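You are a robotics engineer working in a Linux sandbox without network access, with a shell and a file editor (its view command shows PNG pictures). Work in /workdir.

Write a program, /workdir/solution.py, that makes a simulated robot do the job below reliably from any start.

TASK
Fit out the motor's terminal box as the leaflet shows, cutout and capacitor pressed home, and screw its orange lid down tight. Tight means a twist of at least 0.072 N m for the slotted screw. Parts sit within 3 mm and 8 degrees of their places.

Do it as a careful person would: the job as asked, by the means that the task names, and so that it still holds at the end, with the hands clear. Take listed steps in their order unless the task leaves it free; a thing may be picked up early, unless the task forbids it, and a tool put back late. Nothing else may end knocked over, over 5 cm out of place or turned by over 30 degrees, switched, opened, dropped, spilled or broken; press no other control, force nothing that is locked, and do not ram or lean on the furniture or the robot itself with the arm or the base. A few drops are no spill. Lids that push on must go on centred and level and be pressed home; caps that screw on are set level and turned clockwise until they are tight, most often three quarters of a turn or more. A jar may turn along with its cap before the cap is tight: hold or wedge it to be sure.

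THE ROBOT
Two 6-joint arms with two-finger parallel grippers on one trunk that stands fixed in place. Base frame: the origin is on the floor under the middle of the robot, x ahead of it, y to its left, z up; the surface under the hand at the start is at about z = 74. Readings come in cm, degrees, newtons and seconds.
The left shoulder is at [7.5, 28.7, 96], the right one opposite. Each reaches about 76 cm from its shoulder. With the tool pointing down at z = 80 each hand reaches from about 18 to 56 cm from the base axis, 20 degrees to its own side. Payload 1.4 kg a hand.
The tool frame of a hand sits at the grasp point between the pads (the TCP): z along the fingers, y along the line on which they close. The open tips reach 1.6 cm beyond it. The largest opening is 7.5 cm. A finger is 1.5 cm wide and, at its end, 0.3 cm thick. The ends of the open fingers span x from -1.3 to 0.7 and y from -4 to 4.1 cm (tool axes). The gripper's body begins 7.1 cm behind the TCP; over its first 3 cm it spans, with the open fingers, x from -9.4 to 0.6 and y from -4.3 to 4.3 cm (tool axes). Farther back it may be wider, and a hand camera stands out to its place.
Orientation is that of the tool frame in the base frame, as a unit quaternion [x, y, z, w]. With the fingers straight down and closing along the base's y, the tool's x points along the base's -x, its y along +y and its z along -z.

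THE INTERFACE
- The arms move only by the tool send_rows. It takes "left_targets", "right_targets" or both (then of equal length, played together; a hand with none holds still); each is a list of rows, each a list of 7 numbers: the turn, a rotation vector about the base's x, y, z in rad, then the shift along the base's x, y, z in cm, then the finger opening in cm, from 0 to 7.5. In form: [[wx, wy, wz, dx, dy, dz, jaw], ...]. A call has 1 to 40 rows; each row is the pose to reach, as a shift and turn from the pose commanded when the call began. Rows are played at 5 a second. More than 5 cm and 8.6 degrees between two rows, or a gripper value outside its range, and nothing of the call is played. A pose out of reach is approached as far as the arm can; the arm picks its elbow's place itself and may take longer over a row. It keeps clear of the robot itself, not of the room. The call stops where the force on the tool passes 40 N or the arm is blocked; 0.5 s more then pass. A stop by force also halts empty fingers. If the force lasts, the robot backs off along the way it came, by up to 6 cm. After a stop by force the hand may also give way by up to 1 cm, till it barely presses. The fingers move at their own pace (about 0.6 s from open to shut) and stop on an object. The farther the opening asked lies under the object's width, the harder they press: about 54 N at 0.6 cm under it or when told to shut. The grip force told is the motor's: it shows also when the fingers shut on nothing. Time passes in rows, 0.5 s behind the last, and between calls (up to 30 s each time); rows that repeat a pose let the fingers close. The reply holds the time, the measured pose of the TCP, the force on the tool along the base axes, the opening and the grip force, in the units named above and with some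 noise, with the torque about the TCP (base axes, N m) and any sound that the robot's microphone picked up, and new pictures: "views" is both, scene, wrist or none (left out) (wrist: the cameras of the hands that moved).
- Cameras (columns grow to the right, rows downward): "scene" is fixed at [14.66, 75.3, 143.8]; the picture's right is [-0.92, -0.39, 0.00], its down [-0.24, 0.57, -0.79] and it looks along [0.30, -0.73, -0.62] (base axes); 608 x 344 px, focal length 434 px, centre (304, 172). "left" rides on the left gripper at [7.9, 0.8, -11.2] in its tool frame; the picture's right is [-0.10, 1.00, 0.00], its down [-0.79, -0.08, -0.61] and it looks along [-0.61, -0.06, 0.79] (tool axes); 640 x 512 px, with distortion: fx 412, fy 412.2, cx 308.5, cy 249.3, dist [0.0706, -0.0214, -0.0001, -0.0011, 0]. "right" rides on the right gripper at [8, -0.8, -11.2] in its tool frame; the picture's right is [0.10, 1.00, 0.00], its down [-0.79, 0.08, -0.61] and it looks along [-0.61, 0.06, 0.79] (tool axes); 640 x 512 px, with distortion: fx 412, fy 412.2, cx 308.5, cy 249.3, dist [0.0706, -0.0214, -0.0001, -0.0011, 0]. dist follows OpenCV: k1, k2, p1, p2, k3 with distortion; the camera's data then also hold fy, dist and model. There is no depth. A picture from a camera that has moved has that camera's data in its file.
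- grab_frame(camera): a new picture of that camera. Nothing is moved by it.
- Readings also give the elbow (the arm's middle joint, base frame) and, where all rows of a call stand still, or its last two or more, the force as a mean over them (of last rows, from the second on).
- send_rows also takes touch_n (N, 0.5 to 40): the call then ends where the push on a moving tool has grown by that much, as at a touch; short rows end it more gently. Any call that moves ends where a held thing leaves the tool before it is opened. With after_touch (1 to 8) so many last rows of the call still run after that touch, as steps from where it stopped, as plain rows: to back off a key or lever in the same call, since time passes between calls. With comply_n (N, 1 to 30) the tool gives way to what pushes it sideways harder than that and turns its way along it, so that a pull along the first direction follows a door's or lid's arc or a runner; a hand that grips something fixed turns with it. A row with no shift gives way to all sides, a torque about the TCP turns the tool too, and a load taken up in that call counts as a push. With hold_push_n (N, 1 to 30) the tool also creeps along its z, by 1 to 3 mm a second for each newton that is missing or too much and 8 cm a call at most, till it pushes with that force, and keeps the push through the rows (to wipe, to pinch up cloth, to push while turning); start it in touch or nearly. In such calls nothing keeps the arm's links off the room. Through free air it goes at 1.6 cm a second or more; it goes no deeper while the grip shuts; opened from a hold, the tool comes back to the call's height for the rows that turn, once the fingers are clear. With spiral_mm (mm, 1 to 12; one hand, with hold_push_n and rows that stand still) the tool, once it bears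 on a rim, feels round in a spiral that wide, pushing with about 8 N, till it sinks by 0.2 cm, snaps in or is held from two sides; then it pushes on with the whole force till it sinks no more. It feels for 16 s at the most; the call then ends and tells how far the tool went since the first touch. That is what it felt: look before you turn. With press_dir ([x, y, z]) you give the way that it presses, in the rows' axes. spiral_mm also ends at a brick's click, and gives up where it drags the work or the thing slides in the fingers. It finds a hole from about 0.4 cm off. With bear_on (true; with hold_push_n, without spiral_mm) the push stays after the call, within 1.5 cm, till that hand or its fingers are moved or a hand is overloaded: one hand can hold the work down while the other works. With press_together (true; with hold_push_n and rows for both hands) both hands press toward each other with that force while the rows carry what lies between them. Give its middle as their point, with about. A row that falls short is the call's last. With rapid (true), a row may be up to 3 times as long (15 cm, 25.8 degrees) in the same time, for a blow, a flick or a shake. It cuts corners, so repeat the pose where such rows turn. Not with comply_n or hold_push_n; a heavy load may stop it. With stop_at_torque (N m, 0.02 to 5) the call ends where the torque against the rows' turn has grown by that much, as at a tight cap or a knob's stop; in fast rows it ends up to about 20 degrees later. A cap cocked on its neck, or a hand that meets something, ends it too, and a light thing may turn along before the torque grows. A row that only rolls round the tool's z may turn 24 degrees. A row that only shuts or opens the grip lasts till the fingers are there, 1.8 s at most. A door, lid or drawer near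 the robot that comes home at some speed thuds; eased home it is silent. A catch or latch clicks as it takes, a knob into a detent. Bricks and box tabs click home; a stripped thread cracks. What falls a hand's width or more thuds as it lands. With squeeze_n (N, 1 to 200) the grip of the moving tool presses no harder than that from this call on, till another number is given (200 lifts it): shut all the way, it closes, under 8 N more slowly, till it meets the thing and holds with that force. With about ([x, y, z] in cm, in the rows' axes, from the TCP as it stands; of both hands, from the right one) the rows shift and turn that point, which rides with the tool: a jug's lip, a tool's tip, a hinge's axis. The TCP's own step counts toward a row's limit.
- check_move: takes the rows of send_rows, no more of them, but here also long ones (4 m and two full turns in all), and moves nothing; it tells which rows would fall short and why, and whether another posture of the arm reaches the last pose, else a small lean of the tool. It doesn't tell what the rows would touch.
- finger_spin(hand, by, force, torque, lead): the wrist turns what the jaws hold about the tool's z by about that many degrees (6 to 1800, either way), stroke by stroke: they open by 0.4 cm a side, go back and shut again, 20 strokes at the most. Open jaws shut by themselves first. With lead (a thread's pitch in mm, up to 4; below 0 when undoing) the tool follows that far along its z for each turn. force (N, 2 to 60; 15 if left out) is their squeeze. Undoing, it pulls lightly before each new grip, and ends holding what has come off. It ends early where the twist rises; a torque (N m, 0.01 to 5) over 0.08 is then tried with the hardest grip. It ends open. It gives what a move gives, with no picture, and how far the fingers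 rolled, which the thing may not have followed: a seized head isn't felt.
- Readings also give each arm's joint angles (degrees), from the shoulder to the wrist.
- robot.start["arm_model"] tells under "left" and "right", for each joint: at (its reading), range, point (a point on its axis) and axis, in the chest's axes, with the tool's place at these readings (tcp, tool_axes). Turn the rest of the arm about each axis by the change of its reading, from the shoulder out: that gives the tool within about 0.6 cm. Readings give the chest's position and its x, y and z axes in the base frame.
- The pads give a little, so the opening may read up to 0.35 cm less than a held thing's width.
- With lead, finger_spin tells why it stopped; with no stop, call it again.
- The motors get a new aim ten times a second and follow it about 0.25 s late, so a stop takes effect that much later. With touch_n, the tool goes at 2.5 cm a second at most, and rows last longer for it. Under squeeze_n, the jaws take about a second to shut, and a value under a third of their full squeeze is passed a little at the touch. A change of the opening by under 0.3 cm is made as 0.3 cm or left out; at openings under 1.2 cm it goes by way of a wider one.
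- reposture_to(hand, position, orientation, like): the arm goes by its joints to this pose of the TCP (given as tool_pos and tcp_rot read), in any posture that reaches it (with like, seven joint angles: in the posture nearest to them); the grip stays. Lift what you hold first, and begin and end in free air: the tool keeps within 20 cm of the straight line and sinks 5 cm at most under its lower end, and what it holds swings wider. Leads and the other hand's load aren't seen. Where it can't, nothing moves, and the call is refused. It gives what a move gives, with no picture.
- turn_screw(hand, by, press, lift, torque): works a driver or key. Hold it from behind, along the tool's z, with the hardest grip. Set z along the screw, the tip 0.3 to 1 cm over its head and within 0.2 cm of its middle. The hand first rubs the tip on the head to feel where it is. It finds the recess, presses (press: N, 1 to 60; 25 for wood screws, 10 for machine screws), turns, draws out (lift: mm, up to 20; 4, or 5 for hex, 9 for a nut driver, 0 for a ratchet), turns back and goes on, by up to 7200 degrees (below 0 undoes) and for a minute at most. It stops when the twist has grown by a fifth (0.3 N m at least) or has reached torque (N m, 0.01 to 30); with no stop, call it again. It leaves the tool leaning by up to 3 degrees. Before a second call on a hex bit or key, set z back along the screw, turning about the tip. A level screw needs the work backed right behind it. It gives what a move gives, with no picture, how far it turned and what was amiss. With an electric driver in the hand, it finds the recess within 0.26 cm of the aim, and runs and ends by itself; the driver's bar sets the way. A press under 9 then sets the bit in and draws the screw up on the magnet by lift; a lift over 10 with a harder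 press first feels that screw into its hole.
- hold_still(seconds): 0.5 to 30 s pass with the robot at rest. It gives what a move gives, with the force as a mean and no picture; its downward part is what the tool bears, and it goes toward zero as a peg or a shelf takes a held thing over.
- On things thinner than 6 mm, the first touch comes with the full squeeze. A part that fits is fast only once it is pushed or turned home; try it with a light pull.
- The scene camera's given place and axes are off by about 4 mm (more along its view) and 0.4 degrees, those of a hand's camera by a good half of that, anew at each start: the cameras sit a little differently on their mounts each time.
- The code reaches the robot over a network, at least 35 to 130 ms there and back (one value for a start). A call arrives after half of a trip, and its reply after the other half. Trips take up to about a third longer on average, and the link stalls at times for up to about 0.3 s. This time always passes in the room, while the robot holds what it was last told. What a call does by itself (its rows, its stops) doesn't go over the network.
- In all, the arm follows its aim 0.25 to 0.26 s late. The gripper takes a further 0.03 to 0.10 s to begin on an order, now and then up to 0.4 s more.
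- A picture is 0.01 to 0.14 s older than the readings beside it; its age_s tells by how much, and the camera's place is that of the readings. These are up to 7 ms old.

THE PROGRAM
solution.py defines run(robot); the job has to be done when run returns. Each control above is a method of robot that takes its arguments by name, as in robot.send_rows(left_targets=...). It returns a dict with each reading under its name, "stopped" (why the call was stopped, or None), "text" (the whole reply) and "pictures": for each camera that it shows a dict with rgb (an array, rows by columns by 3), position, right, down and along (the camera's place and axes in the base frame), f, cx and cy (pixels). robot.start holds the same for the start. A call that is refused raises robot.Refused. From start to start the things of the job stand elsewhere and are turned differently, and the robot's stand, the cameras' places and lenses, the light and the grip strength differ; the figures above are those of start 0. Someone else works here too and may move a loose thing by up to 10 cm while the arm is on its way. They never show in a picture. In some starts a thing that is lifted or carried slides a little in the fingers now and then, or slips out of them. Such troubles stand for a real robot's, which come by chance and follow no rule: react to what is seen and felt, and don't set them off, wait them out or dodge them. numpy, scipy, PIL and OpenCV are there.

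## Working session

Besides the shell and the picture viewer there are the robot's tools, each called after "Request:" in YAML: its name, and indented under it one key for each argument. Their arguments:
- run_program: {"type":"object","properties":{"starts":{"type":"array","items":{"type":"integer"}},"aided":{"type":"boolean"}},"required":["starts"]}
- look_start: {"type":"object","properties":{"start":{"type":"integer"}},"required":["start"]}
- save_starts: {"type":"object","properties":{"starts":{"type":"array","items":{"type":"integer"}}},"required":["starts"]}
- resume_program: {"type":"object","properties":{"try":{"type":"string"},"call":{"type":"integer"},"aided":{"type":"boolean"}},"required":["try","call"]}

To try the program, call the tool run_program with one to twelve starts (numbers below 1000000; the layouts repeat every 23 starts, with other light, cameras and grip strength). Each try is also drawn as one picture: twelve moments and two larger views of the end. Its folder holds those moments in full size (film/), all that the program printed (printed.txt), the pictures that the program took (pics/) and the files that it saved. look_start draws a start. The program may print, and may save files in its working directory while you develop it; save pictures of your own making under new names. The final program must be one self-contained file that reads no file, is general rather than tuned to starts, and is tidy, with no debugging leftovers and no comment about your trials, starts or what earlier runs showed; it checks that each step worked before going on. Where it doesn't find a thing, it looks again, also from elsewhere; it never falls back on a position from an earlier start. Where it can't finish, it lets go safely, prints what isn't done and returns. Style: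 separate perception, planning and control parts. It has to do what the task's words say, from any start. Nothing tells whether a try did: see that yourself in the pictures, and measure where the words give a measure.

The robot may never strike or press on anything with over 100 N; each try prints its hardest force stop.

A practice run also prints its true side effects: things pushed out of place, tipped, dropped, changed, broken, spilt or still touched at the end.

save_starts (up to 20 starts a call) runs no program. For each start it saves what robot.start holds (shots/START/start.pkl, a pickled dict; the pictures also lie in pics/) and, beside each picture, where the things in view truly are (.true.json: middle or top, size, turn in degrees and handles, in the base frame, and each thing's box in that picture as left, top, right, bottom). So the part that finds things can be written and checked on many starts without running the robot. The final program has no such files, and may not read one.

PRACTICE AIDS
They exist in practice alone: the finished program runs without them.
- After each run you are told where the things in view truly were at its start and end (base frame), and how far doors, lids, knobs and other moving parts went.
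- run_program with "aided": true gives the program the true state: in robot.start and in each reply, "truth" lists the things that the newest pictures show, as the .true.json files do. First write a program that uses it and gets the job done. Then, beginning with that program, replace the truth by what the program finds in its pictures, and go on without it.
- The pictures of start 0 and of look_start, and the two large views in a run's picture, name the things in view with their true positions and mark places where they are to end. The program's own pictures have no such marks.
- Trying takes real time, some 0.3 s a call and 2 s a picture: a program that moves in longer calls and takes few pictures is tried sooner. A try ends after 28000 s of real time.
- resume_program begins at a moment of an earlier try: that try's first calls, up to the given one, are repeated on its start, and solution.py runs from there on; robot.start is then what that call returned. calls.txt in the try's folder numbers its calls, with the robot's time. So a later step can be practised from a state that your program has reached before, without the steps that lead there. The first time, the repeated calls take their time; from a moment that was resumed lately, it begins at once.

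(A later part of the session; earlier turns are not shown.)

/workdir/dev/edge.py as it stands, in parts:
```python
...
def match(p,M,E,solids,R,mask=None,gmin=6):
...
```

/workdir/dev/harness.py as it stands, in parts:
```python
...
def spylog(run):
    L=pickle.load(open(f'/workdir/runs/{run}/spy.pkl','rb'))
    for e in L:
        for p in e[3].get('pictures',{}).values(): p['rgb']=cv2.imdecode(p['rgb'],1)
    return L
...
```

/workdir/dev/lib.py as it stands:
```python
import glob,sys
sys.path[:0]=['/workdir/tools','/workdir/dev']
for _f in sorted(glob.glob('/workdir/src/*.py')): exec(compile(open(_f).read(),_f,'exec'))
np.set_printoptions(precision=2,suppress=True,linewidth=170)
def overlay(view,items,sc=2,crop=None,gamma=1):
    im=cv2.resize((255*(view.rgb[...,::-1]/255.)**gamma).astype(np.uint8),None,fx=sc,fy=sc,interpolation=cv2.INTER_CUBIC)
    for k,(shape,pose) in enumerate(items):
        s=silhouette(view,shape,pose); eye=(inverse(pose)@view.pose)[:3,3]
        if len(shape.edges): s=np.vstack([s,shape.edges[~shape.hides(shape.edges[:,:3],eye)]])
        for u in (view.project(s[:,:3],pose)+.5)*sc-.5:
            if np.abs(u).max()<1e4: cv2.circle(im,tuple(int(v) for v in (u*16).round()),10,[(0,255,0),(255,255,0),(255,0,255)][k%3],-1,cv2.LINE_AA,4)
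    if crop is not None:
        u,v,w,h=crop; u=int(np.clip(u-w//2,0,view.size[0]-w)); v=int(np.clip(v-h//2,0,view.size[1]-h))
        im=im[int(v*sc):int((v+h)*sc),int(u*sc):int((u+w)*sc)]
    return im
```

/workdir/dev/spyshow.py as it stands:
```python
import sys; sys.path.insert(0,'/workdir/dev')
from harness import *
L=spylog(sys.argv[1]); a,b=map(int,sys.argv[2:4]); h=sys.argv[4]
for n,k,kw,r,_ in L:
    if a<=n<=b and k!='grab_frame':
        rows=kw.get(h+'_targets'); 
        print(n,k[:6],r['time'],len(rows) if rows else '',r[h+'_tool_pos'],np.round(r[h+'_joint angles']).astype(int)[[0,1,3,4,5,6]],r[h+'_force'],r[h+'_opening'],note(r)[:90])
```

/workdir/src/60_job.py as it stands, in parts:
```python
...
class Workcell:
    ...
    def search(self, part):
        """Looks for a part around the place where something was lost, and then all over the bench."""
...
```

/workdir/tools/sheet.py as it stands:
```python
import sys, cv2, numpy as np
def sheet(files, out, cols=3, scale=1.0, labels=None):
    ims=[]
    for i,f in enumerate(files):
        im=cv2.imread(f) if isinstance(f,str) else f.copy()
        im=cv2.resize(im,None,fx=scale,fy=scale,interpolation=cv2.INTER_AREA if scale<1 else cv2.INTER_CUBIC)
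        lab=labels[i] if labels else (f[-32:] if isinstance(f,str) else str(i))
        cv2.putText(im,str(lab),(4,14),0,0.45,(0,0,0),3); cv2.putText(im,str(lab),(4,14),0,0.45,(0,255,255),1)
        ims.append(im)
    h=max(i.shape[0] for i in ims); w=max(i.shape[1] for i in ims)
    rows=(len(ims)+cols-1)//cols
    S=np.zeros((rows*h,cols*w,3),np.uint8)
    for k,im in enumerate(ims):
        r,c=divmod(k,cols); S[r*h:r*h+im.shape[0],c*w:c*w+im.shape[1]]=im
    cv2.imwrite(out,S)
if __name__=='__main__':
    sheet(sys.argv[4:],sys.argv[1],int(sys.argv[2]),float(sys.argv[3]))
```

```bash
cd /workdir/dev && python spyshow.py 077_start152 470 490 right | cut -c1-260; cd ..; cat src/25_parts.py
```

```text
471 send_r 841.5 14 [41.82, -36.54, 91.18] [-33  36  93  68  47  64] [-0.4, -0.8, 1.9] 0.77 
473 send_r 843.8 4 [41.85, -36.53, 91.12] [-34  36  93  68  46  64] [-0.1, -2.9, 3.1] 0.77 
475 send_r 848.1 14 [41.84, -36.47, 91.54] [-33  35  93  69  46  64] [-1.5, -1.4, 2.0] 0.77 
477 send_r 852.4 14 [41.7, -36.64, 90.9] [-34  36  93  68  47  64] [0.3, -0.2, 1.6] 0.77 
479 send_r 854.9 4 [41.72, -36.58, 90.85] [-34  36  93  68  47  64] [-2.6, 0.1, 2.0] 0.77 
481 send_r 856.7 1 [41.72, -36.62, 90.93] [-34  36  93  68  47  64] [2.3, -0.8, 1.2] 0.77 
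482 send_r 857.7 1 [41.68, -36.79, 91.07] [-34  36  93  68  46  65] [0.3, -0.9, 0.1] 1.65 
483 send_r 858.7 3 [41.67, -36.97, 93.19] [-34  34  91  73  47  65] [0.4, 0.0, -0.7] 1.56 stopped in row 3 (right hand): the held thing left the tool; the commanded pose is now the
484 repost 859.5  [41.67, -36.95, 93.15] [-34  34  91  73  47  65] [0.3, 0.6, 1.0] 1.56 
485 send_r 860.2 1 [41.59, -36.87, 93.48] [-34  34  90  74  47  65] [-0.1, -0.4, -0.8] 1.56 
486 send_r 861.2 2 [41.6, -36.85, 93.48] [-34  34  90  74  47  65] [-0.1, 0.5, -0.6] 1.56 
487 send_r 862.4 2 [41.53, -37.06, 94.24] [-34  34  89  76  47  64] [-0.5, 0.6, -0.9] 1.56 
488 send_r 863.6 1 [41.46, -37.12, 94.31] [-35  34  89  76  47  64] [-0.7, -0.3, -0.1] 7.5 
489 send_r 865.4 6 [40.75, -39.06, 94.1] [-35  27  92  72  58  78] [-0.9, -0.4, -0.3] 7.5 


# ======================================================================================
# The parts: how they rest, how they are held and where they belong in the box's frame.
# ======================================================================================

FLAT_RESTS = [np.eye(3), ry(90), rx(90), rx(180)]


class Part:
    """A hold is (closing axis, width, points of the part that may lie between the pads); a mark is
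    (point, normal, colour); areas bound the part's size in a picture, in square cm. For each of its rests,
    the detours list those in which it may be set down to be gripped anew."""

    def __init__(self, name, shape, areas, marks, rests, holds, pads, seat, turns=(0, 180), feet=0.0, detours=None):
        self.name, self.shape, self.areas, self.marks, self.holds, self.pads = name, shape, areas, marks, holds, pads
        self.detours = detours or [range(rest + 1) for rest in range(len(rests))]
        self.rests = [frame(r, (0, 0, TABLE_Z + feet - (shape.points @ r[2]).min())) for r in rests]
        self.seats = [frame(rz(turn), seat) for turn in turns]
        self.low, self.high = shape.points.min(0), shape.points.max(0)
        self.radius = np.linalg.norm(self.high - self.low) / 2

    def resting(self, rest, place, yaw):
        return frame(rz(yaw), (place[0], place[1], 0)) @ self.rests[rest]

    def yaw_range(self, rest):
        """After how many degrees about the vertical the resting part looks the same."""
        return 360 // len(self.seats) if abs(self.rests[rest][2, 2]) > 0.9 else 360


def face_marks(half, top, others, places):
    """Marks on the six faces of a brick; those along its y have several."""
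    marks = [(side * half[1] * Y, side * Y, others) for side in (-1, 1)]
    for normal, colour in ((Z, top), (-Z, others), (X, others), (-X, others)):
        marks += [(normal * half + y * Y, normal, colour) for y in places]
    return marks


def cutout_marks():
    pins = [((0, y, -1.08) + 0.17 * normal, normal, "brass") for y in (-0.5, 0.5) for normal in (X, -X, Y, -Y, -Z)]
    return face_marks((0.8, 1.0, 0.65), "white", "black", (-0.4, 0, 0.4)) + pins


def capacitor_marks():
    marks = [(1.5 * ry(turn) @ Z + y * Y, ry(turn) @ Z, "white") for turn in (-60, 0, 60) for y in (-2, 2)]
    for side, colour in ((-1, "black"), (1, "white")):
        marks += [((x, 2.9 * side, z), side * Y, colour) for x in (-0.15, 0.15) for z in (-0.6, -0.3, 0)]
    return marks


SMALL_PADS = [(-0.15, 0.75), (0.0, 1.05), (0.1, 1.3)]
BLOCK = Part("terminal block", block_shape(), (3, 14), face_marks((0.8, 1.9, 0.75), "brass", "white", (-1.5, 0, 1.5)),
             FLAT_RESTS, [(Y, 3.8, [(0, 0, 0)]), (X, 1.6, [(0, 0, 0)]), (Z, 1.5, [(0, 0, 0)])],
             SMALL_PADS, PEGS + (0, 0, 0.75))
CUTOUT = Part("thermal cutout", cutout_shape(), (1.6, 8), cutout_marks(),
              FLAT_RESTS + [ry(37)], [(Y, 2.0, [0.1 * Z, -0.2 * Z]), (X, 1.6, [0.1 * Z, -0.2 * Z])],
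              SMALL_PADS, SOCKET + (0, 0, 0.65), detours=[(0, 4), (1, 4), (0, 2), (1, 3, 4), (4,)])
CAPACITOR = Part("capacitor", capacitor_shape(), (7, 30), capacitor_marks(),
                 [np.eye(3)], [(ry(roll) @ X, 2.9, [0 * Y, -0.4 * Y, 0.4 * Y]) for roll in (0, -12, 12, -24, 24, -36, 36)],
                 [(-0.25, 0.85), (-0.2, 1.05)], CLIPS + (0, 0.24, 1.48), turns=(0,), feet=-0.08)
GROMMET = Part("grommet", grommet_shape(), (1.6, 8), face_marks((0.71, 0.7, 0.94), "black", "black", (-0.3, 0, 0.3)),
               FLAT_RESTS, [(Y, 1.4, [(0, 0, 0.1)]), (X, 2.1, [(0, 0, 0.1)])],
               SMALL_PADS, (0, BOX_WALL / 2 - BOX_Y, -0.96))
LID = Part("lid", lid_shape(), (35, 260), [],
           [np.eye(3)], [(X, 2 * HOOD_X, [(0, y, 1.9) for y in (0, -1.5, 1.5)])],
           [(-0.3, 0.5), (0.0, 1.0)], (0, 0, 0), feet=LID_LIP)
SCREW = Part("screw", screw_shape(), (0.25, 2.2), [],
             [ry(79.5), rx(180)], [(Y, 0.88, [HEAD_HEIGHT / 2 * Z]), (ry(10.5) @ Z, 1.8, [-0.56 * Z])],
             [(-0.1, 1.25), (0.15, 1.25)], (0, 0, 0), turns=range(0, 360, 10), detours=[(0,), (0,)])
FITTINGS = (BLOCK, CUTOUT, CAPACITOR, GROMMET)
PARTS = FITTINGS + (LID, SCREW)


@functools.lru_cache(maxsize=None)
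def closed_box(slip, side=0, end=0):
    """The lid, which sits this far along the box's y, with one long wall and one end wall under it: -1, 1 or none."""
    solids, edges = list(LID.shape.solids), [LID.shape.edges]
    if side:
        solids += [cuboid(*sorted(side * (BOX_X - depth) for depth in (0, 0.1)), -BOX_Y, BOX_Y, -BOX_HEIGHT, 0) - slip * Y]
        edges += [line((side * BOX_X, -BOX_Y, 0), (side * BOX_X, BOX_Y, 0), 0.3)]
        edges += [label_edges(0.2) - np.r_[slip * Y, 0, 0, 0]] if side < 0 else []
    if end:
        solids += [cuboid(-BOX_X, BOX_X, *sorted(end * (BOX_Y - depth) for depth in (0, 0.1)), -BOX_HEIGHT, 0) - slip * Y]
        edges += [line((-BOX_X, end * BOX_Y, 0), (BOX_X, end * BOX_Y, 0), 0.3)]
    return Shape(solids, edges, 0.3)


class Seating:
    """How a part goes in. By heights above its seat: where it is stopped (each with the least and the greatest
    miss that ends there), below which it is surely in, down to where a trial is commanded, from where it is
    lowered, and down to where the fingers have room. Then the push that it gets while held (N), whether it has to
    snap home, and how exactly it has to be set along the box's y, where nothing guides it."""

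    def __init__(self, ledges, inside, trial, above, release=0.0, push=3.0, snaps=False, slack=np.inf):
        self.ledges, self.inside, self.trial, self.above, self.release = ledges, inside, trial, above, release
        self.push, self.snaps, self.slack = push, snaps, slack


ANY_MISS = (0.075, np.inf)
SCREW_LEDGES = {SHANK_LENGTH: (0.19, np.inf), SHANK_LENGTH - LID_PLATE: (0.1, 0.25)}
SEATINGS = {
    BLOCK: Seating({1.1: ANY_MISS}, 0.5, 0.45, 3.2, push=6),
    CUTOUT: Seating({0.6: ANY_MISS}, 0.33, -0.05, 3.1, push=18, snaps=True),
    CAPACITOR: Seating({1.6: ANY_MISS}, 1.2, 0.75, 3.0, release=0.8, push=0, snaps=True, slack=0.1),
    GROMMET: Seating({1.9: ANY_MISS, 1.6: ANY_MISS}, 1.25, 0.95, 3.0, push=9),
    LID: Seating({LID_LIP: ANY_MISS}, 0.2, -0.3, 3.0, slack=0.06),
    SCREW: Seating(SCREW_LEDGES, 0.84, 0.6, 3.0, release=0.7, push=0),
}
LID_PLAY, SCREW_STANDS, SCREW_SEATED, THREAD_PITCH = 0.12, 0.56, 0.05, 0.08
SCREW_TURN = 360 * (SCREW_STANDS - SCREW_SEATED) / THREAD_PITCH
```

```bash
cd /workdir && cat src/50_control.py src/60_job.py
```

```text
# ======================================================================================
# Control of one arm. Poses and postures are true ones: the readings corrected by the calibration.
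# ======================================================================================

PLAY, STRAIGHTEST_ELBOW, MOST_GIVE = np.radians([1.1, 28.0, 10.0])
HARDEST_PRESS, EMPTY = 30, 0.25


class Trouble(Exception):
    """A step went wrong in a way that looking again and starting over may mend."""


class Stopped(Trouble):
    """The robot ended a call early."""


class Missing(Trouble):
    """A part was not found, or something else is wrong that starting over will not mend."""


class Hand:
    def __init__(self, robot, name):
        self.robot, self.name = robot, name
        self.told, self.arm, self.mount, self.wood = Arm(name), Arm(name), CAMERA_MOUNT[name], None
        self.snapped, self.anchored = False, True
        self.take(robot.start)
        self.command, self.lead = self.read.copy(), np.zeros(6)
        self.jaw = float(np.clip(self.opening, 0, FULL_OPENING))

    def take(self, reply):
        """Fuses the rounded joint angles and the rounded tool pose of a reply."""
        name, side = self.name, 1 if self.name == "left" else -1
        angles = np.radians(reply[name + "_joint angles"])[[0, 1, 3, 4, 5, 6]]
        joints = (angles - (0, 0, 0, 0, np.pi / 2, 0)) * (-side, 1, 1, 1, side, side)
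        tool = frame(Rotation.from_quat(reply[name + "_tcp_rot"]).as_matrix(), reply[name + "_tool_pos"])
        model = self.told.forward(joints)
        miss = np.r_[log_rot(tool[:3, :3] @ model[:3, :3].T), tool[:3, 3] - model[:3, 3], np.zeros(6)]
        scale = np.r_[[1e-3] * 3, [7e-3] * 3, [6e-4] * 6]
        rows = np.vstack([self.told.jacobian(joints), np.eye(6)]) / scale[:, None]
        self.read = joints + np.linalg.lstsq(rows, miss / scale, rcond=None)[0]
        self.opening, self.force = reply[name + "_opening"], np.array(reply[name + "_force"])
        self.reply = reply

    @property
    def posture(self):
        return self.read + self.arm.error(self.read)

    @property
    def pose(self):
        return self.arm.forward(self.posture)

    def play(self, commands, jaws, **options):
        """Plays one row for each command (joint angles as they are read)."""
        origin, tools = self.told.forward(self.command), self.told.forward(np.array(commands))
        rows = np.c_[log_rot(tools[:, :3, :3] @ origin[:3, :3].T), tools[:, :3, 3] - origin[:3, 3], jaws]
        try:
            self.take(self.robot.send_rows(**{self.name + "_targets": rows.tolist()}, **options))
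        except self.robot.Refused as refusal:
            raise Stopped(f"a move was refused ({refusal})") from refusal
        self.command, self.jaw = commands[-1], jaws[-1]
        self.snapped |= "snap" in self.reply["text"] or "click" in self.reply["text"]
        if self.reply["stopped"] or "out of reach" in self.reply["text"]:
            reason = self.reply["stopped"] or f"a pose was out of the {self.name} arm's reach"
            self.anchor()
            raise Stopped(reason)

    def anchor(self):
        """Commands the pose that is read. Rows count from the commanded pose, which a stop leaves unknown."""
        self.command, self.lead, self.anchored = self.read.copy(), np.zeros(6), False
        tool = self.told.forward(self.command)
        pose = {"position": tool[:3, 3].tolist(), "orientation": Rotation.from_matrix(tool[:3, :3]).as_quat().tolist()}
        with contextlib.suppress(self.robot.Refused):
            self.take(self.robot.reposture_to(hand=self.name, like=list(self.reply[self.name + "_joint angles"]), **pose))
            self.anchored = not self.reply["stopped"]

    def send(self, commands, pace=1.0, **options):
        """Goes through commands, split into rows of a length that the robot takes. The elbow is kept bent, as a
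        stretched arm neither keeps its course nor reads forces well."""
        rows, last = [], self.command
        for command in commands:
            command = command + max(STRAIGHTEST_ELBOW - command[2], 0) * np.array([0, -0.5, 1, -0.5, 0, 0])
            probe = self.told.forward(last + (command - last) * np.linspace(0, 1, 9)[:, None])
            length = np.linalg.norm(np.diff(probe[:, :3, 3], axis=0), axis=1).max() * 8 / 3.5
            turn = max(angle_between(probe[:-1], probe[1:]).max() * 8 / 8.0, np.degrees(np.abs(command - last).max()) / 9.0)
            count = int(max(length, turn) / pace) + 1
            rows += [last + (command - last) * k / count for k in range(1, count + 1)]
            last = command
        for first in range(0, len(rows), 20):
            self.play(rows[first : first + 20], [self.jaw] * len(rows[first : first + 20]), **options)

    def rest(self, rows=2):
        self.send([self.command] * rows)

    def follow(self, postures, pace=1.0, **options):
        self.send([q - self.arm.error(q - self.arm.offsets) + self.lead for q in postures], pace, **options)

    def reach(self, pose, pace=0.5, **options):
        """Goes straight to a pose."""
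        here = self.pose
        turn, way = log_rot(pose[:3, :3] @ here[:3, :3].T), pose[:3, 3] - here[:3, 3]
        count = int(max(np.linalg.norm(way) / 3.0, np.degrees(np.linalg.norm(turn)) / 6.0) / pace) + 1
        shares = np.arange(1, count + 1) / count
        poses = np.array([frame(exp_rot(s * turn) @ here[:3, :3], here[:3, 3] + s * way) for s in shares])
        self.follow(self.arm.solve(poses), **options)

    def settle(self, pose, tolerance=(0.08, 0.08, 0.2), tries=4, point=(0, 0, TIP_Z)):
        """Goes to a pose in free air and corrects the command till the arm has come to rest close to it."""
        goal = self.arm.solve(pose)
        for _ in range(tries):
            self.reach(pose)
            miss = (apply(pose, [point]) - apply(self.pose, [point]))[0]
            if np.all(np.abs(miss) < tolerance) and angle_between(pose, self.pose) < 1.0:
                return True
            self.lead = np.clip(self.lead + 0.7 * (goal - self.posture), -0.08, 0.08)
        return False

    def dip(self, pose, high, low):
        """Rises to one height over a pose and comes straight down to another. Every joint comes in from the same
        side each time, so that friction and play shift the landing by the same amount."""
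        line = self.arm.solve(np.array([shift(z=z) @ pose for z in np.linspace(high, low, int((high - low) / 0.25) + 2)]))
        way = (line[0] - line[-1]) / (high - low)
        aside = np.where(way > 0, 1, -1) * np.maximum(PLAY - 0.7 * np.abs(way), 0) * (1, 0.3, 0, 0, 1, 1)
        self.lead = np.zeros(6)
        self.follow([line[0], line[0] + aside, line[0] + aside, line[0] + 0.3 * aside, line[0], *line, line[-1]])

    def land(self, pose, high, low, tries=6):
        """Dips over a pose till the readings say that the tool is right above it; returns the pose commanded."""
        command = pose
        for count in range(tries):
            self.dip(command, high, low)
            miss = twist(inverse(self.pose) @ shift(z=low) @ pose)
            if np.linalg.norm(miss * (6, 6, 6, 1, 1, 0.4)) < 0.05 + 0.015 * count:
                break
            command = command @ from_twist(miss / (1 + 0.3 * count))
        return command

    def bear(self, pose, point, newtons, rows=2):
        """Pushes straight down at a point: each joint is commanded on by as much as it gives under that load.
        Returns False if it has to push less hard, as the robot would take the arm for blocked."""
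        posture = self.arm.solve(pose)
        give = self.arm.give(posture, point, newtons)
        excess = max(np.abs(give).max() / MOST_GIVE, 1.0)
        self.follow([posture + give / excess] * rows, 0.5)
        return excess == 1.0

    def press(self, pose, point):
        """Pushes down harder and harder till something snaps: as far as it can by the joints' give, and from there
        on by letting the robot creep."""
        bearing = True
        for newtons in (*range(4, HARDEST_PRESS, 3), *[HARDEST_PRESS] * 5):
            if self.snapped:
                break
            if bearing:
                bearing = self.bear(pose, point, newtons) and newtons < 24
            else:
                self.play([self.command] * 8, [self.jaw] * 8, hold_push_n=newtons, press_dir=[0, 0, -1])
                self.anchored = False
        if not self.anchored:
            self.anchor()

    def ease(self):
        """Takes back whatever the arm presses with."""
        self.lead = np.zeros(6)
        self.follow([self.posture], 0.5)

    def set_jaw(self, opening, squeeze=200):
        self.jaw = float(np.clip(opening, 0, FULL_OPENING))
        self.send([self.command], squeeze_n=squeeze)

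    def look(self):
        view = View(self.robot.grab_frame(camera=self.name)["pictures"][self.name])
        view.read = self.told.solve(view.pose @ inverse(CAMERA_MOUNT[self.name]))
        view.hand, view.opening = self.name, self.opening
        return self.place(view)

    def place(self, view):
        """Gives one of this hand's views the camera pose that the present calibration implies."""
        view.tool = self.arm.forward(view.read + self.arm.error(view.read))
        view.pose, view.wood = view.tool @ self.mount, self.wood
        view.blind = view.paint(finger_shape(view.opening, np.vstack([FINGER, FINGER_ROOT[1:]])), view.tool, 3)
        view.blind[BODY_ROW:] = True
        return view


# ======================================================================================
# The job.
# ======================================================================================

PARKED = {"left": np.radians([50, -25, 105, 70, 0, 0]), "right": np.radians([-50, -25, 105, 70, 0, 0])}
ABOVE_ALL = TABLE_Z + 22
TIGHT_TORQUE, STROKE_PRESS = 0.12, 0.25


class Workcell:
    """The two arms and all that is known about the bench; moves the arms through free air and looks."""

    def __init__(self, robot):
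        self.robot, self.rng = robot, np.random.default_rng(0)
        self.hands = {name: Hand(robot, name) for name in HANDS}
        self.usable, self.out = list(self.hands.values()), list(self.hands.values())
        self.box, self.clutter, self.scene = None, None, None
        self.loose, self.placed, self.views, self.sightings = [], [], [], {}
        self.load, self.lost, self.impostors, self.lid_slip, self.astray = None, [], [], 0.0, False

    def space(self, hand, without=None, planned=True):
        """The room for a hand, with the other arm parked or, if not planned ahead, where it is."""
        other = next(h for h in self.hands.values() if h is not hand)
        things = arm_obstacles(other.arm, PARKED[other.name] if planned else other.posture, FULL_OPENING)
        if self.box is not None:
            things += motor_obstacles(self.box, self.clutter.slack / 2 if self.clutter else 0)
        if self.clutter is None:
            return Space(hand.arm, things, ABOVE_ALL)
        things += [o for part, seat in self.placed for o in part_obstacles(part, self.box @ seat)]
        things += [o for thing in self.loose if thing is not without for o in part_obstacles(thing.part, thing.pose)]
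        return Space(hand.arm, things + [self.clutter])

    def drive(self, hand, posture, jaw=None):
        """Moves straight away from what is near, sets the jaws, and goes on to come straight down to a posture."""
        if not hand.anchored:
            hand.anchor()
        jaw, space = hand.jaw if jaw is None else jaw, self.space(hand, planned=False)
        carried = [carried_balls(self.load.part, self.load.grip)] if self.load and self.load.hand is hand else []
        now, then = (np.vstack([hand_balls(hand.name, opening), *carried]) for opening in (hand.opening, max(jaw, 0) or hand.opening))
        out, back = way_out(space, hand.posture, now, np.vstack([now, then])), way_out(space, posture, then, then)
        path = plan_path(space, out[-1], back[-1], then, self.rng)
        if path is None:
            raise Trouble(f"no free path for the {hand.name} arm")
        hand.lead = np.zeros(6)
        if len(out) > 1:
            hand.follow([*out[1:], out[-1]])
        if abs(jaw - hand.jaw) > 0.1:
            hand.set_jaw(jaw)
        hand.follow([*path, *back[::-1], posture, posture])

    def park(self, hand):
        if hand in self.out:
            self.drive(hand, PARKED[hand.name])
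            self.out.remove(hand)

    def travel(self, hand, posture, jaw=None):
        """Moves a hand to a posture, with the other one out of the way."""
        for other in [h for h in self.out if h is not hand]:
            self.park(other)
        self.out = [hand]
        self.drive(hand, posture, jaw)

    def visit(self, hand, postures):
        """Takes a picture from each of the postures that can be reached."""
        views = []
        for posture in tour(postures, hand.posture):
            try:
                self.travel(hand, posture, FULL_OPENING)
            except Trouble:
                continue
            views.append(hand.look())
        return views

    def view_box(self, hand, count):
        space, middle = self.space(hand), self.box[:3, 3] - Z
        for distances in ((21, 32), (30, 45)):
            postures, cost = viewpoints(space, middle, distances, self.rng, 55, keep=1500)
            if len(postures) > 10:
                break
        used = [view.read for view, fit in self.sightings.items() if fit and view.hand == hand.name]
        self.views += self.visit(hand, spread_out(postures, cost, count, used))

    def calibrate(self):
        """Fits both arms' models and the box's pose to all pictures so far."""
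        for hand in self.hands.values():
            own = [view for view in self.views if view.hand == hand.name]
            if len(own) > 2:
                hand.mount = find_mount(own[-12:])
        for view in self.views:
            if view not in self.sightings:
                fit = sight_box(self.hands[view.hand].place(view))
                self.sightings[view] = fit and Fit(inverse(view.pose) @ fit.pose, fit.information)
        seen = {view: fit for view, fit in self.sightings.items() if fit}
        if not seen:
            raise Trouble("the terminal box is not where it was seen")
        poses = np.array([view.pose @ fit.pose for view, fit in seen.items()])
        apart = np.linalg.norm(poses[:, None, :3, 3] - poses[:, :3, 3], axis=2) + angle_between(poses[:, None], poses) / 3
        middle = int(apart.sum(1).argmin())
        seen = dict(item for item, near in zip(seen.items(), apart[middle] < 12) if near)
        self.box = frame(rz(heading(poses[middle, :3, 0])), (*poses[middle, :2, 3], RIM_Z))
        rows = [(view.hand, view.read, self.hands[view.hand].mount @ fit.pose, fit) for view, fit in seen.items()]
        arms, self.box, misses = calibrate(rows, self.box)
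        for hand in self.hands.values():
            hand.arm = arms[hand.name]
            hand.wood = wood_colour([view for view in self.views if view.hand == hand.name], self.box)
        for view in self.views:
            self.hands[view.hand].place(view)
        good = [row[0] for row, miss in zip(rows, misses) if miss < 6]
        self.usable = [hand for hand in self.hands.values() if good.count(hand.name) > 1]
        return misses

    def find_box(self):
        """Looks for the box with the scene camera and, if that doesn't show it, with the hands' cameras."""
        self.scene = View(self.robot.grab_frame(camera="scene")["pictures"]["scene"])
        score, pose = max((search_box(v) for v in (self.scene, View(self.robot.start["pictures"]["scene"]))), key=first)
        for bearing in (0, -35, 35, -70, 70):
            for hand in self.hands.values():
                if score > 0.45:
                    self.box = pose
                    return
                self.views += self.visit(hand, [np.radians([bearing, -15, 85, 70, 0, 0])])
                score, pose = search_box(self.views[-1])
        raise Trouble("the terminal box was not found")

    def follow_box(self, seen):
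        """Takes over a sighting of the box that differs by more than the calibration's errors: it was pushed."""
        self.astray = False
        if abs(wrap(heading(seen[:3, 0]) - heading(self.box[:3, 0]))) > 1.5 or np.linalg.norm((seen - self.box)[:2, 3]) > 1.1:
            self.box = frame(rz(heading(seen[:3, 0])), (*seen[:2, 3], RIM_Z))

    def bench_points(self, spacing=4.0, radius=44.0):
        steps = np.arange(-radius, radius + 1, spacing)
        points = np.array([(x, y, 0) for x in steps for y in steps if np.hypot(x, y) < radius])
        points += (*self.box[:2, 3], TABLE_Z)
        reach = np.min([np.linalg.norm(points[:, :2] - base[:2], axis=1) for base in ARM_BASE.values()], 0)
        return points[(reach < 78) & (points[:, 0] > -15)]

    def lenses(self):
        return {view.hand: view for view in self.views if view.opening > FULL_OPENING - 0.5}

    def survey(self):
        for hand in self.hands.values():
            self.park(hand)
        self.find_box()
        for hand in self.hands.values():
            self.view_box(hand, 5)
        self.calibrate()
        spaces = [self.space(hand) for hand in self.usable]
        sweep = plan_sweep(spaces, self.lenses(), self.views, self.bench_points(), self.box, self.rng)
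        for hand in sorted(self.usable, key=lambda h: h not in self.out):
            self.views += self.visit(hand, sweep[hand.name])
        self.calibrate()

    def map_bench(self, wanted):
        self.clutter, self.loose = Clutter(self.box), []
        self.take_stock(self.study(self.views), wanted, [])

    def study(self, views):
        """Enters pictures into the map, and returns the groups of spots that they show."""
        spots = []
        for view in views:
            self.clutter.carve(view)
            spots += find_spots(view, self.box)
        self.clutter.rebuild()
        return group_spots([spot for spot in spots if self.clutter.on_top(spot.place)])

    def take_stock(self, groups, wanted, known, least=0.0):
        """Adds the wanted parts that are found among the groups of spots, other than known things."""
        known = known + [thing for thing in self.impostors if thing.part in wanted]
        found = assign([g for g in groups if not any(thing.shows_as(g[0]) for thing in known)], wanted, self.box)
        found = [thing for thing in found if thing.score > least]
        for thing in found:
            self.clutter.explained[thing] = self.clutter.footprint(thing.part.shape, thing.pose)
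        self.clutter.rebuild()
        self.loose += found
        return found

    def look_at(self, place, distance, earlier=(), along=None, steepest=50.0, show=None):
        """A picture of a place from a side unlike those of earlier ones. If possible it is taken along a level
        direction, either way, and shows some given points past the fingers."""

        def judge(lens, cameras):
            sights = unit(place - cameras[:, :3, 3])
            cost = sum(3 * np.exp(-8 * np.sum((sights - unit(place - view.pose[:3, 3])) ** 2, 1)) for view in earlier)
            if along is not None:
                cost -= 8 * np.minimum(np.abs(sights @ along), 0.9 * np.sin(np.radians(steepest)))
            if show is not None:
                cost += 8 * np.mean(~lens.sees(lens.lens(apply(inverse(cameras), show)), 10), 1)
            return cost

        for distances in ((distance, 1.3 * distance), (1.3 * distance, 2 * distance), (2 * distance, 2 * distance + 20)):
            options = []
            for hand in self.usable:
                own = functools.partial(judge, self.lenses()[hand.name])
                postures, cost = viewpoints(self.space(hand), place, distances, self.rng, steepest, own)
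                cost += 0.01 * np.linalg.norm((postures - hand.posture) * JOINT_REACH, axis=1) + 0.4 * (hand not in self.out)
                options += [(cost[k], hand, postures[k]) for k in np.argsort(cost)[:2]]
            for _, hand, posture in sorted(options, key=first):
                seen = self.visit(hand, [posture])
                if seen:
                    return seen[0]
        raise Trouble(f"no view of {np.round(place[:2])} can be had")

    def touching(self, thing):
        """The other loose parts that lie against one."""
        body, others = apply(thing.pose, thing.part.shape.points), [t for t in self.loose if t is not thing]
        return [t for t in others if min(o.distance(body).min() for o in part_obstacles(t.part, t.pose)) < 0.7]

    def inspect(self, thing):
        """Looks at a loose part from close by till it is clear how it lies; returns whether it is still there."""
        part, views, spots, seen = thing.part, [], [], None
        if thing.on_box():
            return True
        for _ in range(4):
            along = thing.pose[:3, 1] if part is CAPACITOR else None
            views.append(self.look_at(thing.pose[:3, 3], max(17, 3.2 * part.radius), views, along))
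            spots += [g[0] for g in self.study([mask_out(views[-1], self.touching(thing))]) if thing.shows_as(g[0])]
            seen = spots and recognise(sorted(spots, key=lambda spot: -spot.clearness), part, self.box)
            end_on = seen and part is SCREW and seen.rest > 0 and len(spots) < 2
            if seen and not end_on and seen.score > 0.6 and seen.lead > (0.1 if part is CAPACITOR else 0.03):
                break
            if not seen and len(views) > 1:
                break
        if not seen or seen.score < 0.55:
            self.impostors += [thing] if seen else []
            self.lose(thing)
            return False
        thing.rest, thing.pose = seen.rest, seen.pose
        return True

    def lose(self, thing):
        self.loose.remove(thing)
        self.lost.append(thing.pose[:3, 3])
        self.clutter.explained.pop(thing, None)
        self.clutter.rebuild()

    def untangle(self, views, part):
        """Looks for a part that lies against another loose one, which may have been moved there."""
        kinds = [kind for kind in PARTS if kind is not part and any(thing.part is kind for thing in self.loose)]
        self.take_stock(self.study(views), kinds, self.loose, 0.6)
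        groups = self.study([mask_out(view, self.loose) for view in views])
        return self.take_stock(groups, [part], [thing for thing in self.loose if thing.part is part])

    def search(self, part):
        """Looks for a part around the place where something was lost, and then all over the bench."""
        views = []
        while self.lost:
            place = np.array([*self.lost.pop()[:2], TABLE_Z])
            for _ in range(3):
                with contextlib.suppress(Trouble):
                    views.append(self.look_at(place, 28, views))
                if self.take_stock(self.study(views), [part], self.loose):
                    return
            if self.untangle(views, part):
                return
        sweep = plan_sweep([self.space(h) for h in self.usable], self.lenses(), views, self.bench_points(), self.box, self.rng)
        for hand in sorted(self.usable, key=lambda h: h not in self.out):
            views += self.visit(hand, sweep[hand.name])
        if not self.take_stock(self.study(views), [part], self.loose):
            self.untangle(views, part)

    def locate(self, part):
        """A loose part of this kind that has just been seen from close by."""
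        for searches in range(5):
            self.impostors = self.impostors if searches % 4 else []
            if searches:
                self.search(part)
            for thing in sorted((t for t in self.loose if t.part is part), key=lambda t: -t.score):
                if self.inspect(thing):
                    return thing
        raise Missing(f"no {part.name} was found")
```

```bash
cd /workdir && python tools/sheet.py tmp/a.png 3 1.0 runs/077_start141/550_slotted.jpg runs/077_start141/554_slotted.jpg runs/077_start141/556_slotted.jpg runs/077_start152/476_slotted.jpg runs/077_start152/480_slotted.jpg runs/077_start152/490_seated.jpg; cat dev/tracer.py | head -90; cd dev; python - <<'E'
from harness import *
L=spylog('077_start141')
for n in range(548,563):
    e=L[n] if n<len(L) else None
    print(n, type(e), (list(e.keys()) if isinstance(e,dict) else len(e)) if n==548 else '')
    break
E
```

```text
from harness import *
import traceback
def tw(P): t=twist(P); return np.r_[np.degrees(t[:3]),t[3:]]
def lean(P): return int(np.degrees(np.arccos(-P[2,2]))*(1 if P[2,0]>0 else -1))
KEY={BLOCK:'block',CUTOUT:'cutout',CAPACITOR:'capac',GROMMET:'grommet',LID:'lid',SCREW:'slotted'}
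S=type('S',(),{})(); S.pics=True; S.verbose=True
def truth(part):
    m=[t for t in S.c.truth if 'motor' in t['name']][0]; B=frame(rz(m['yaw']+90),[*m['centre'][:2],88.6])@shift(0,.9,0)
    return [(*apply(inverse(B),[t['centre']])[0].round(1).tolist(),t['tilt'],wrap(t['yaw']-m['yaw'])) for t in S.spy.true(KEY[part]) if t['centre'][2]>80]
def after(owner,name,fn):
    f=getattr(owner,name)
    def g(*a,**k):
        r=f(*a,**k); fn(r,*a,**k); return r
    setattr(owner,name,g)
def keep(r,h): S.view=r
after(Hand,'look',keep)
def on_sight(r,A):
    v=S.view; f=fit_held(v,A.load.part,A.load.grip,A.site.screens())
    if S.verbose: print(f'  {S.spy.n} aim',getattr(S,'aim',0),'off',A.offset(),f'site {A.site.fit.share:.2f} part {f.share:.2f}',(inverse(v.tool)@f.pose)[[0,2],3],*truth(A.load.part)[-1:])
    if S.pics: save_overlay(f'{S.spy.n}_{KEY[A.load.part]}',v,[(A.site.shape,A.site.pose),(A.load.part.shape,v.tool@A.load.grip)],(v.tool@A.load.grip)[:3,3],200,2)
after(Approach,'sight',on_sight)
after(Doubt,'aim',lambda r,*a:setattr(S,'aim',r))
after(Hand,'bear',lambda r,h,p,pt,n,rows=2:S.verbose and rows==2 and print(f'  bear {n}',(h.pose-p)[:3,3],h.force))
def on_again(r,v,t):
    print(' again',None if r is None else tw(inverse(t.pose)@r)[2:])
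    if S.pics: save_overlay(f'{S.spy.n}_pre',v,[(t.part.shape,t.pose if r is None else r)],t.pose[:3,3],200,2)
after(lib,'find_again',on_again)
def on_pick(r,c,t,mv):
    print(f'picked {t.part.name} {mv.hand} w{mv.width} lean {lean(t.pose@mv.tool)}/{lean(mv.target.pose@mv.tool)} cost {mv.cost:.1f}',inverse(mv.tool)[:3,3],c.load.grip[:3,3],c.load.hand.opening)
    if S.pics: save_overlay(f'{S.spy.n}_held',S.view,[(t.part.shape,S.view.tool@c.load.grip)],(S.view.tool@c.load.grip)[:3,3],200,2)
after(Fitter,'pick',on_pick)
def revive(robot):
    if robot.start['time']<1: spy=Spy(robot); c=Job(spy); c.done=0
    else: spy,c=resume(robot,matching(robot)); c.__dict__.setdefault('done',1)
    for k,v in Job(spy).__dict__.items(): c.__dict__.setdefault(k,v)
    S.spy,S.c=spy,c
    return spy,c
def truth(part):
    m=[t for t in [*getattr(S.c,'truth',[]),*S.spy.all.values()] if 'motor' in t['name']][-1]; B=frame(rz(m['yaw']+90),[*m['centre'][:2],88.6])@shift(0,.9,0)
    return [(*apply(inverse(B),[t['centre']])[0].round(1).tolist(),t['tilt'],wrap(t['yaw']-m['yaw'])) for t in S.spy.true(KEY[part]) if t['centre'][2]>80]
_truth=truth
def truth(part):
    try: return _truth(part)
    except IndexError: return []
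548 <class 'tuple'> 5
```

View /workdir/tmp/a.png

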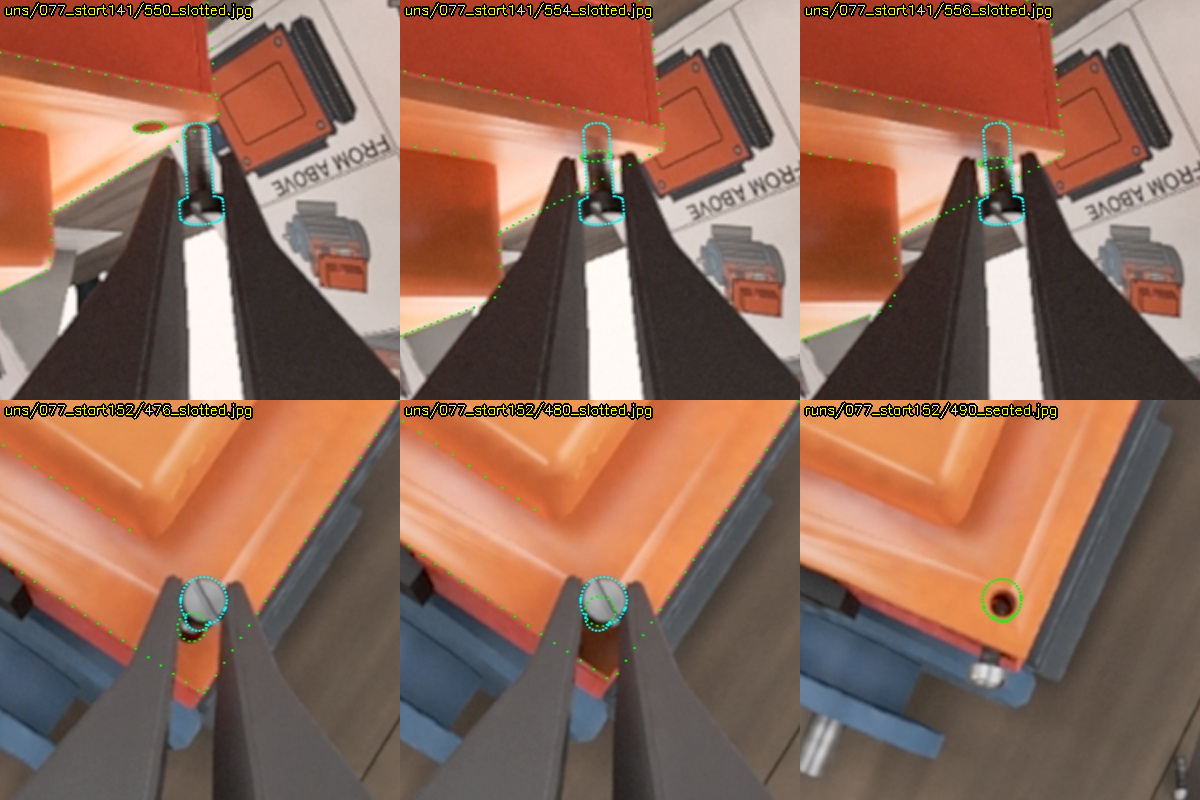

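```bash
cd /workdir && cat > tools/screwstats.py <<'E'
import re,glob,sys,collections
stats=collections.Counter()
for f in sorted(glob.glob('/workdir/runs/0[67]*_start*/log.txt')):
    run=f.split('/')[3]
    if int(run[:3])<int(sys.argv[1]): continue
    L=open(f).read().split('\n'); i=0
    while i<len(L):
        m=re.match(r'picked screw (\w+) w([\d.]+) lean (-?\d+)/(-?\d+) cost ([\d.]+)',L[i])
        if m and any(' aim ' in l for l in L[i+1:i+4]):
            j=i+1; ev=[]; n=0; last=''
            while j<len(L) and not re.search(r'PLAN|=====',L[j]):
                if ' aim ' in L[j]: n+=1; last=re.search(r'off \[(.*?)\]',L[j]).group(1)
                if 'TROUBLE' in L[j]: ev.append(L[j].split('TROUBLE')[1][:50])
                if 'thud' in L[j]: ev.append('thud')
                if 'seated None' in L[j]: ev.append('None')
                j+=1
            k=('graze' if int(m.group(4))<0 else 'top', 'bad' if ev else 'ok'); stats[k]+=1
            if ev: print(run,m.group(1),m.group(3),m.group(4),n,last,ev)
        i+=1
print(stats)
E
python tools/screwstats.py 64
```

```text
064_start30 left -34 45 4 -0.06 -0.01  0.97 ['thud', 'None', 'None', 'None', 'None', ' the screw is not in its place']
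064_start30 left -24 55 32 -0.15 -0.17  1.59 [' the screw does not go in']
064_start30 left -29 50 43 -0.05  0.23  1.29 [' the screw does not go in']
064_start30 left -34 45 12 -0.11  0.04  1.17 [' stopped in row 1 (left hand): the held thing left']
064_start37 right -34 45 12 -0.07  0.06  1.29 ['thud', 'None']
064_start37 right -34 45 7 0.25 0.18 2.04 [' the screw is not in the fingers as it should be']
064_start37 right -34 45 6  0.18 -0.61  2.2  [' the screw is not in the fingers as it should be', ' the screw is not in the fingers as it should be']
064_start37 right -34 45 2  0.2  -0.03  2.52 [' the screw is not in the fingers as it should be', ' the screw is not in the fingers as it should be']
064_start37 right -39 40 4  1.01 -0.41  2.12 [' the box does not look as expected']
064_start40 right 39 -40 4  0.06 -0.03  1.07 [' stopped in row 2 (right hand): the held thing lef']
064_start48 left -34 45 4  0.1  -0.01  0.85 ['thud']
065_start40 left 39 -40 3 0.26 0.31 1.85 ['thud', ' stopped in row 11 (left hand): the held thing lef']
065_start50 left 39 -40 10 -0.21  0.42  1.2  [' stopped in row 4 (left hand): the held thing left', ' no screw was found']
065_start51 right 39 -40 10 0.65 0.66 1.68 [' the screw has slid too far in the fingers']
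066_start48 left -29 50 6  0.11 -0.14  1.02 [' stopped in row 1 (left hand): the held thing left']
066_start52 left 39 -40 56  0.02 -0.03  0.86 [' the screw does not go in']
066_start56 right -39 40 8 -0.18  0.18  2.24 [' stopped in row 4 (right hand): the held thing lef']
066_start56 left -39 40 34 -0.21 -0.19  2.5  [' the screw does not go in']
066_start56 left -39 40 38 -0.01  0.05  2.46 [' the screw does not go in']
066_start56 left -39 40 49 -0.09 -0.18  2.51 [' the screw does not go in']
066_start56 left -39 40 34  0.12 -0.14  2.47 [' the screw does not go in']
066_start56 left -39 40 36  0.04 -0.11  2.29 [' the screw does not go in', ' stopped in row 15 (left hand): the held thing lef']
066_start56 right -24 55 45  0.11 -0.2   1.96 [' the screw does not go in']
066_start56 right -39 40 58 -0.2   0.16  3.56 [' the screw does not go in']
066_start56 right -39 40 36 -0.3  -0.18  4.29 [' the screw does not go in']
066_start56 left -39 40 34 -0.16 -0.18  2.49 [' the screw does not go in']
066_start58 right -39 40 58  0.02 -0.05  1.61 [' the screw does not go in']
066_start58 right -39 40 49 0.03 0.16 1.16 [' the screw does not go in']
066_start61 left 39 -40 31 0.3  0.13 2.61 [' stopped in row 11 (left hand): the force on the t', ' no view of [86.  9.] can be had', ' no screw was found']
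066_start62 right -39 40 39 -0.07  0.16  2.25 [' the screw does not go in']
066_start64 left -19 60 4  0.1  -0.07  1.3  [' stopped in row 3 (left hand): the held thing left']
066_start64 left -29 50 10 -0.07  0.06  2.13 [' stopped in row 10 (left hand): the held thing lef']
066_start64 left -24 55 14 0.37 0.84 1.85 [' stopped in row 4 (left hand): the held thing left', ' no screw was found']
066_start65 right 34 -45 55 0.23 0.22 1.1  [' the screw does not go in']
066_start65 right 34 -45 60 -0.16 -0.35  1.81 [' the screw does not go in']
066_start65 right 34 -45 56 0.09 0.1  0.99 [' the screw does not go in']
066_start65 right 34 -45 53 0.09 0.1  0.99 [' the screw does not go in']
066_start65 right 34 -45 57 -0.16 -0.11  1.27 [' the screw does not go in']
066_start65 right 34 -45 55 -0.28 -0.35  2.21 [' the screw does not go in']
066_start65 right 34 -45 56 0.09 0.14 0.93 [' the screw does not go in']
066_start65 right 34 -45 54 -0.51 -0.59  2.09 [' the screw does not go in']
066_start65 right 34 -45 52 0.02 0.25 0.99 [' the screw does not go in']
066_start65 right 34 -45 52 0.05 0.02 0.92 [' the screw does not go in']
066_start65 right 34 -45 61 0.13 0.13 0.96 [' the screw does not go in']
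066_start65 right 34 -45 56 -0.02  0.08  0.91 [' the screw does not go in']
066_start65 right 34 -45 50 -0.13 -0.09  1.24 [' the screw does not go in']
066_start65 right 34 -45 58 0.04 0.11 0.99 [' the screw does not go in']
066_start65 right 34 -45 54 -0.13 -0.14  1.36 [' the screw does not go in']
066_start65 right 34 -45 54  0.06 -0.16  1.41 [' the screw does not go in']
067_start48 left -34 45 6 -0.02  0.06  1.15 [' stopped in row 4 (left hand): the held thing left']
067_start57 right -39 40 2 1.07 0.05 2.03 [' the box does not look as expected']
067_start57 right -39 40 3 1.44 0.25 1.8  [' the box does not look as expected']
067_start57 right -39 40 2 -0.03  0.01  2.46 [' the box does not look as expected']
067_start57 right -39 40 5 1.09 0.51 1.61 [' the box does not look as expected']
067_start57 right -39 40 2 -0.06  0.02  2.23 [' the box does not look as expected']
067_start57 right -39 40 2 -0.01  0.14  2.4  [' the box does not look as expected']
067_start57 right -39 40 2 -0.05  0.11  2.15 [' the box does not look as expected']
067_start57 right -39 40 2 0.04 0.11 2.48 [' the box does not look as expected']
067_start57 right -39 40 2 -0.1   0.06  2.36 [' the box does not look as expected']
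067_start57 right -39 40 2  1.69 -0.02  1.58 [' the box does not look as expected']
067_start64 left -39 40 6 0.45 0.25 2.12 [' stopped in row 14 (left hand): the force on the t']
067_start64 left -39 40 11 -0.07 -0.04  1.16 [' stopped in row 7 (left hand): the held thing left']
070_start80 right 39 -40 7 0.89 0.06 0.61 ['None', 'None', 'None', 'None', 'None', ' the screw is not in its place', ' no screw was found']
074_start111 right -39 40 11 -0.08  0.09  1.15 ['None', 'None', 'None', 'None', 'None', ' the screw is not in its place']
074_start95 left 39 -40 12  0.81 -0.35  1.63 [' stopped in row 14 (left hand): the held thing lef']
075_start128 left 39 -40 8 -0.05  0.08  1.22 [' the screw has slid too far in the fingers', ' stopped in row 4 (left hand): the held thing left']
075_start135 left -39 40 7  0.13 -0.03  0.73 ['thud', 'None', 'None', 'None']
077_start140 left -39 40 42 -0.08 -0.18  1.9  [' the screw does not go in', ' stopped in row 17 (left hand): the held thing lef', 'None', 'None', 'None', 'None']
077_start141 left 39 -40 7  0.14 -0.03  0.71 ['thud']
077_start152 right -34 45 12 -0.04 -0.13  0.77 [' stopped in row 3 (right hand): the held thing lef', 'None', 'None', 'None']
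077_start152 right -34 45 7 -0.04 -0.01  1.07 ['None', 'None', 'None', ' the screw is not in its place', ' no screw was found']
Counter({('top', 'ok'): 239, ('graze', 'ok'): 52, ('top', 'bad'): 45, ('graze', 'bad'): 26})
```

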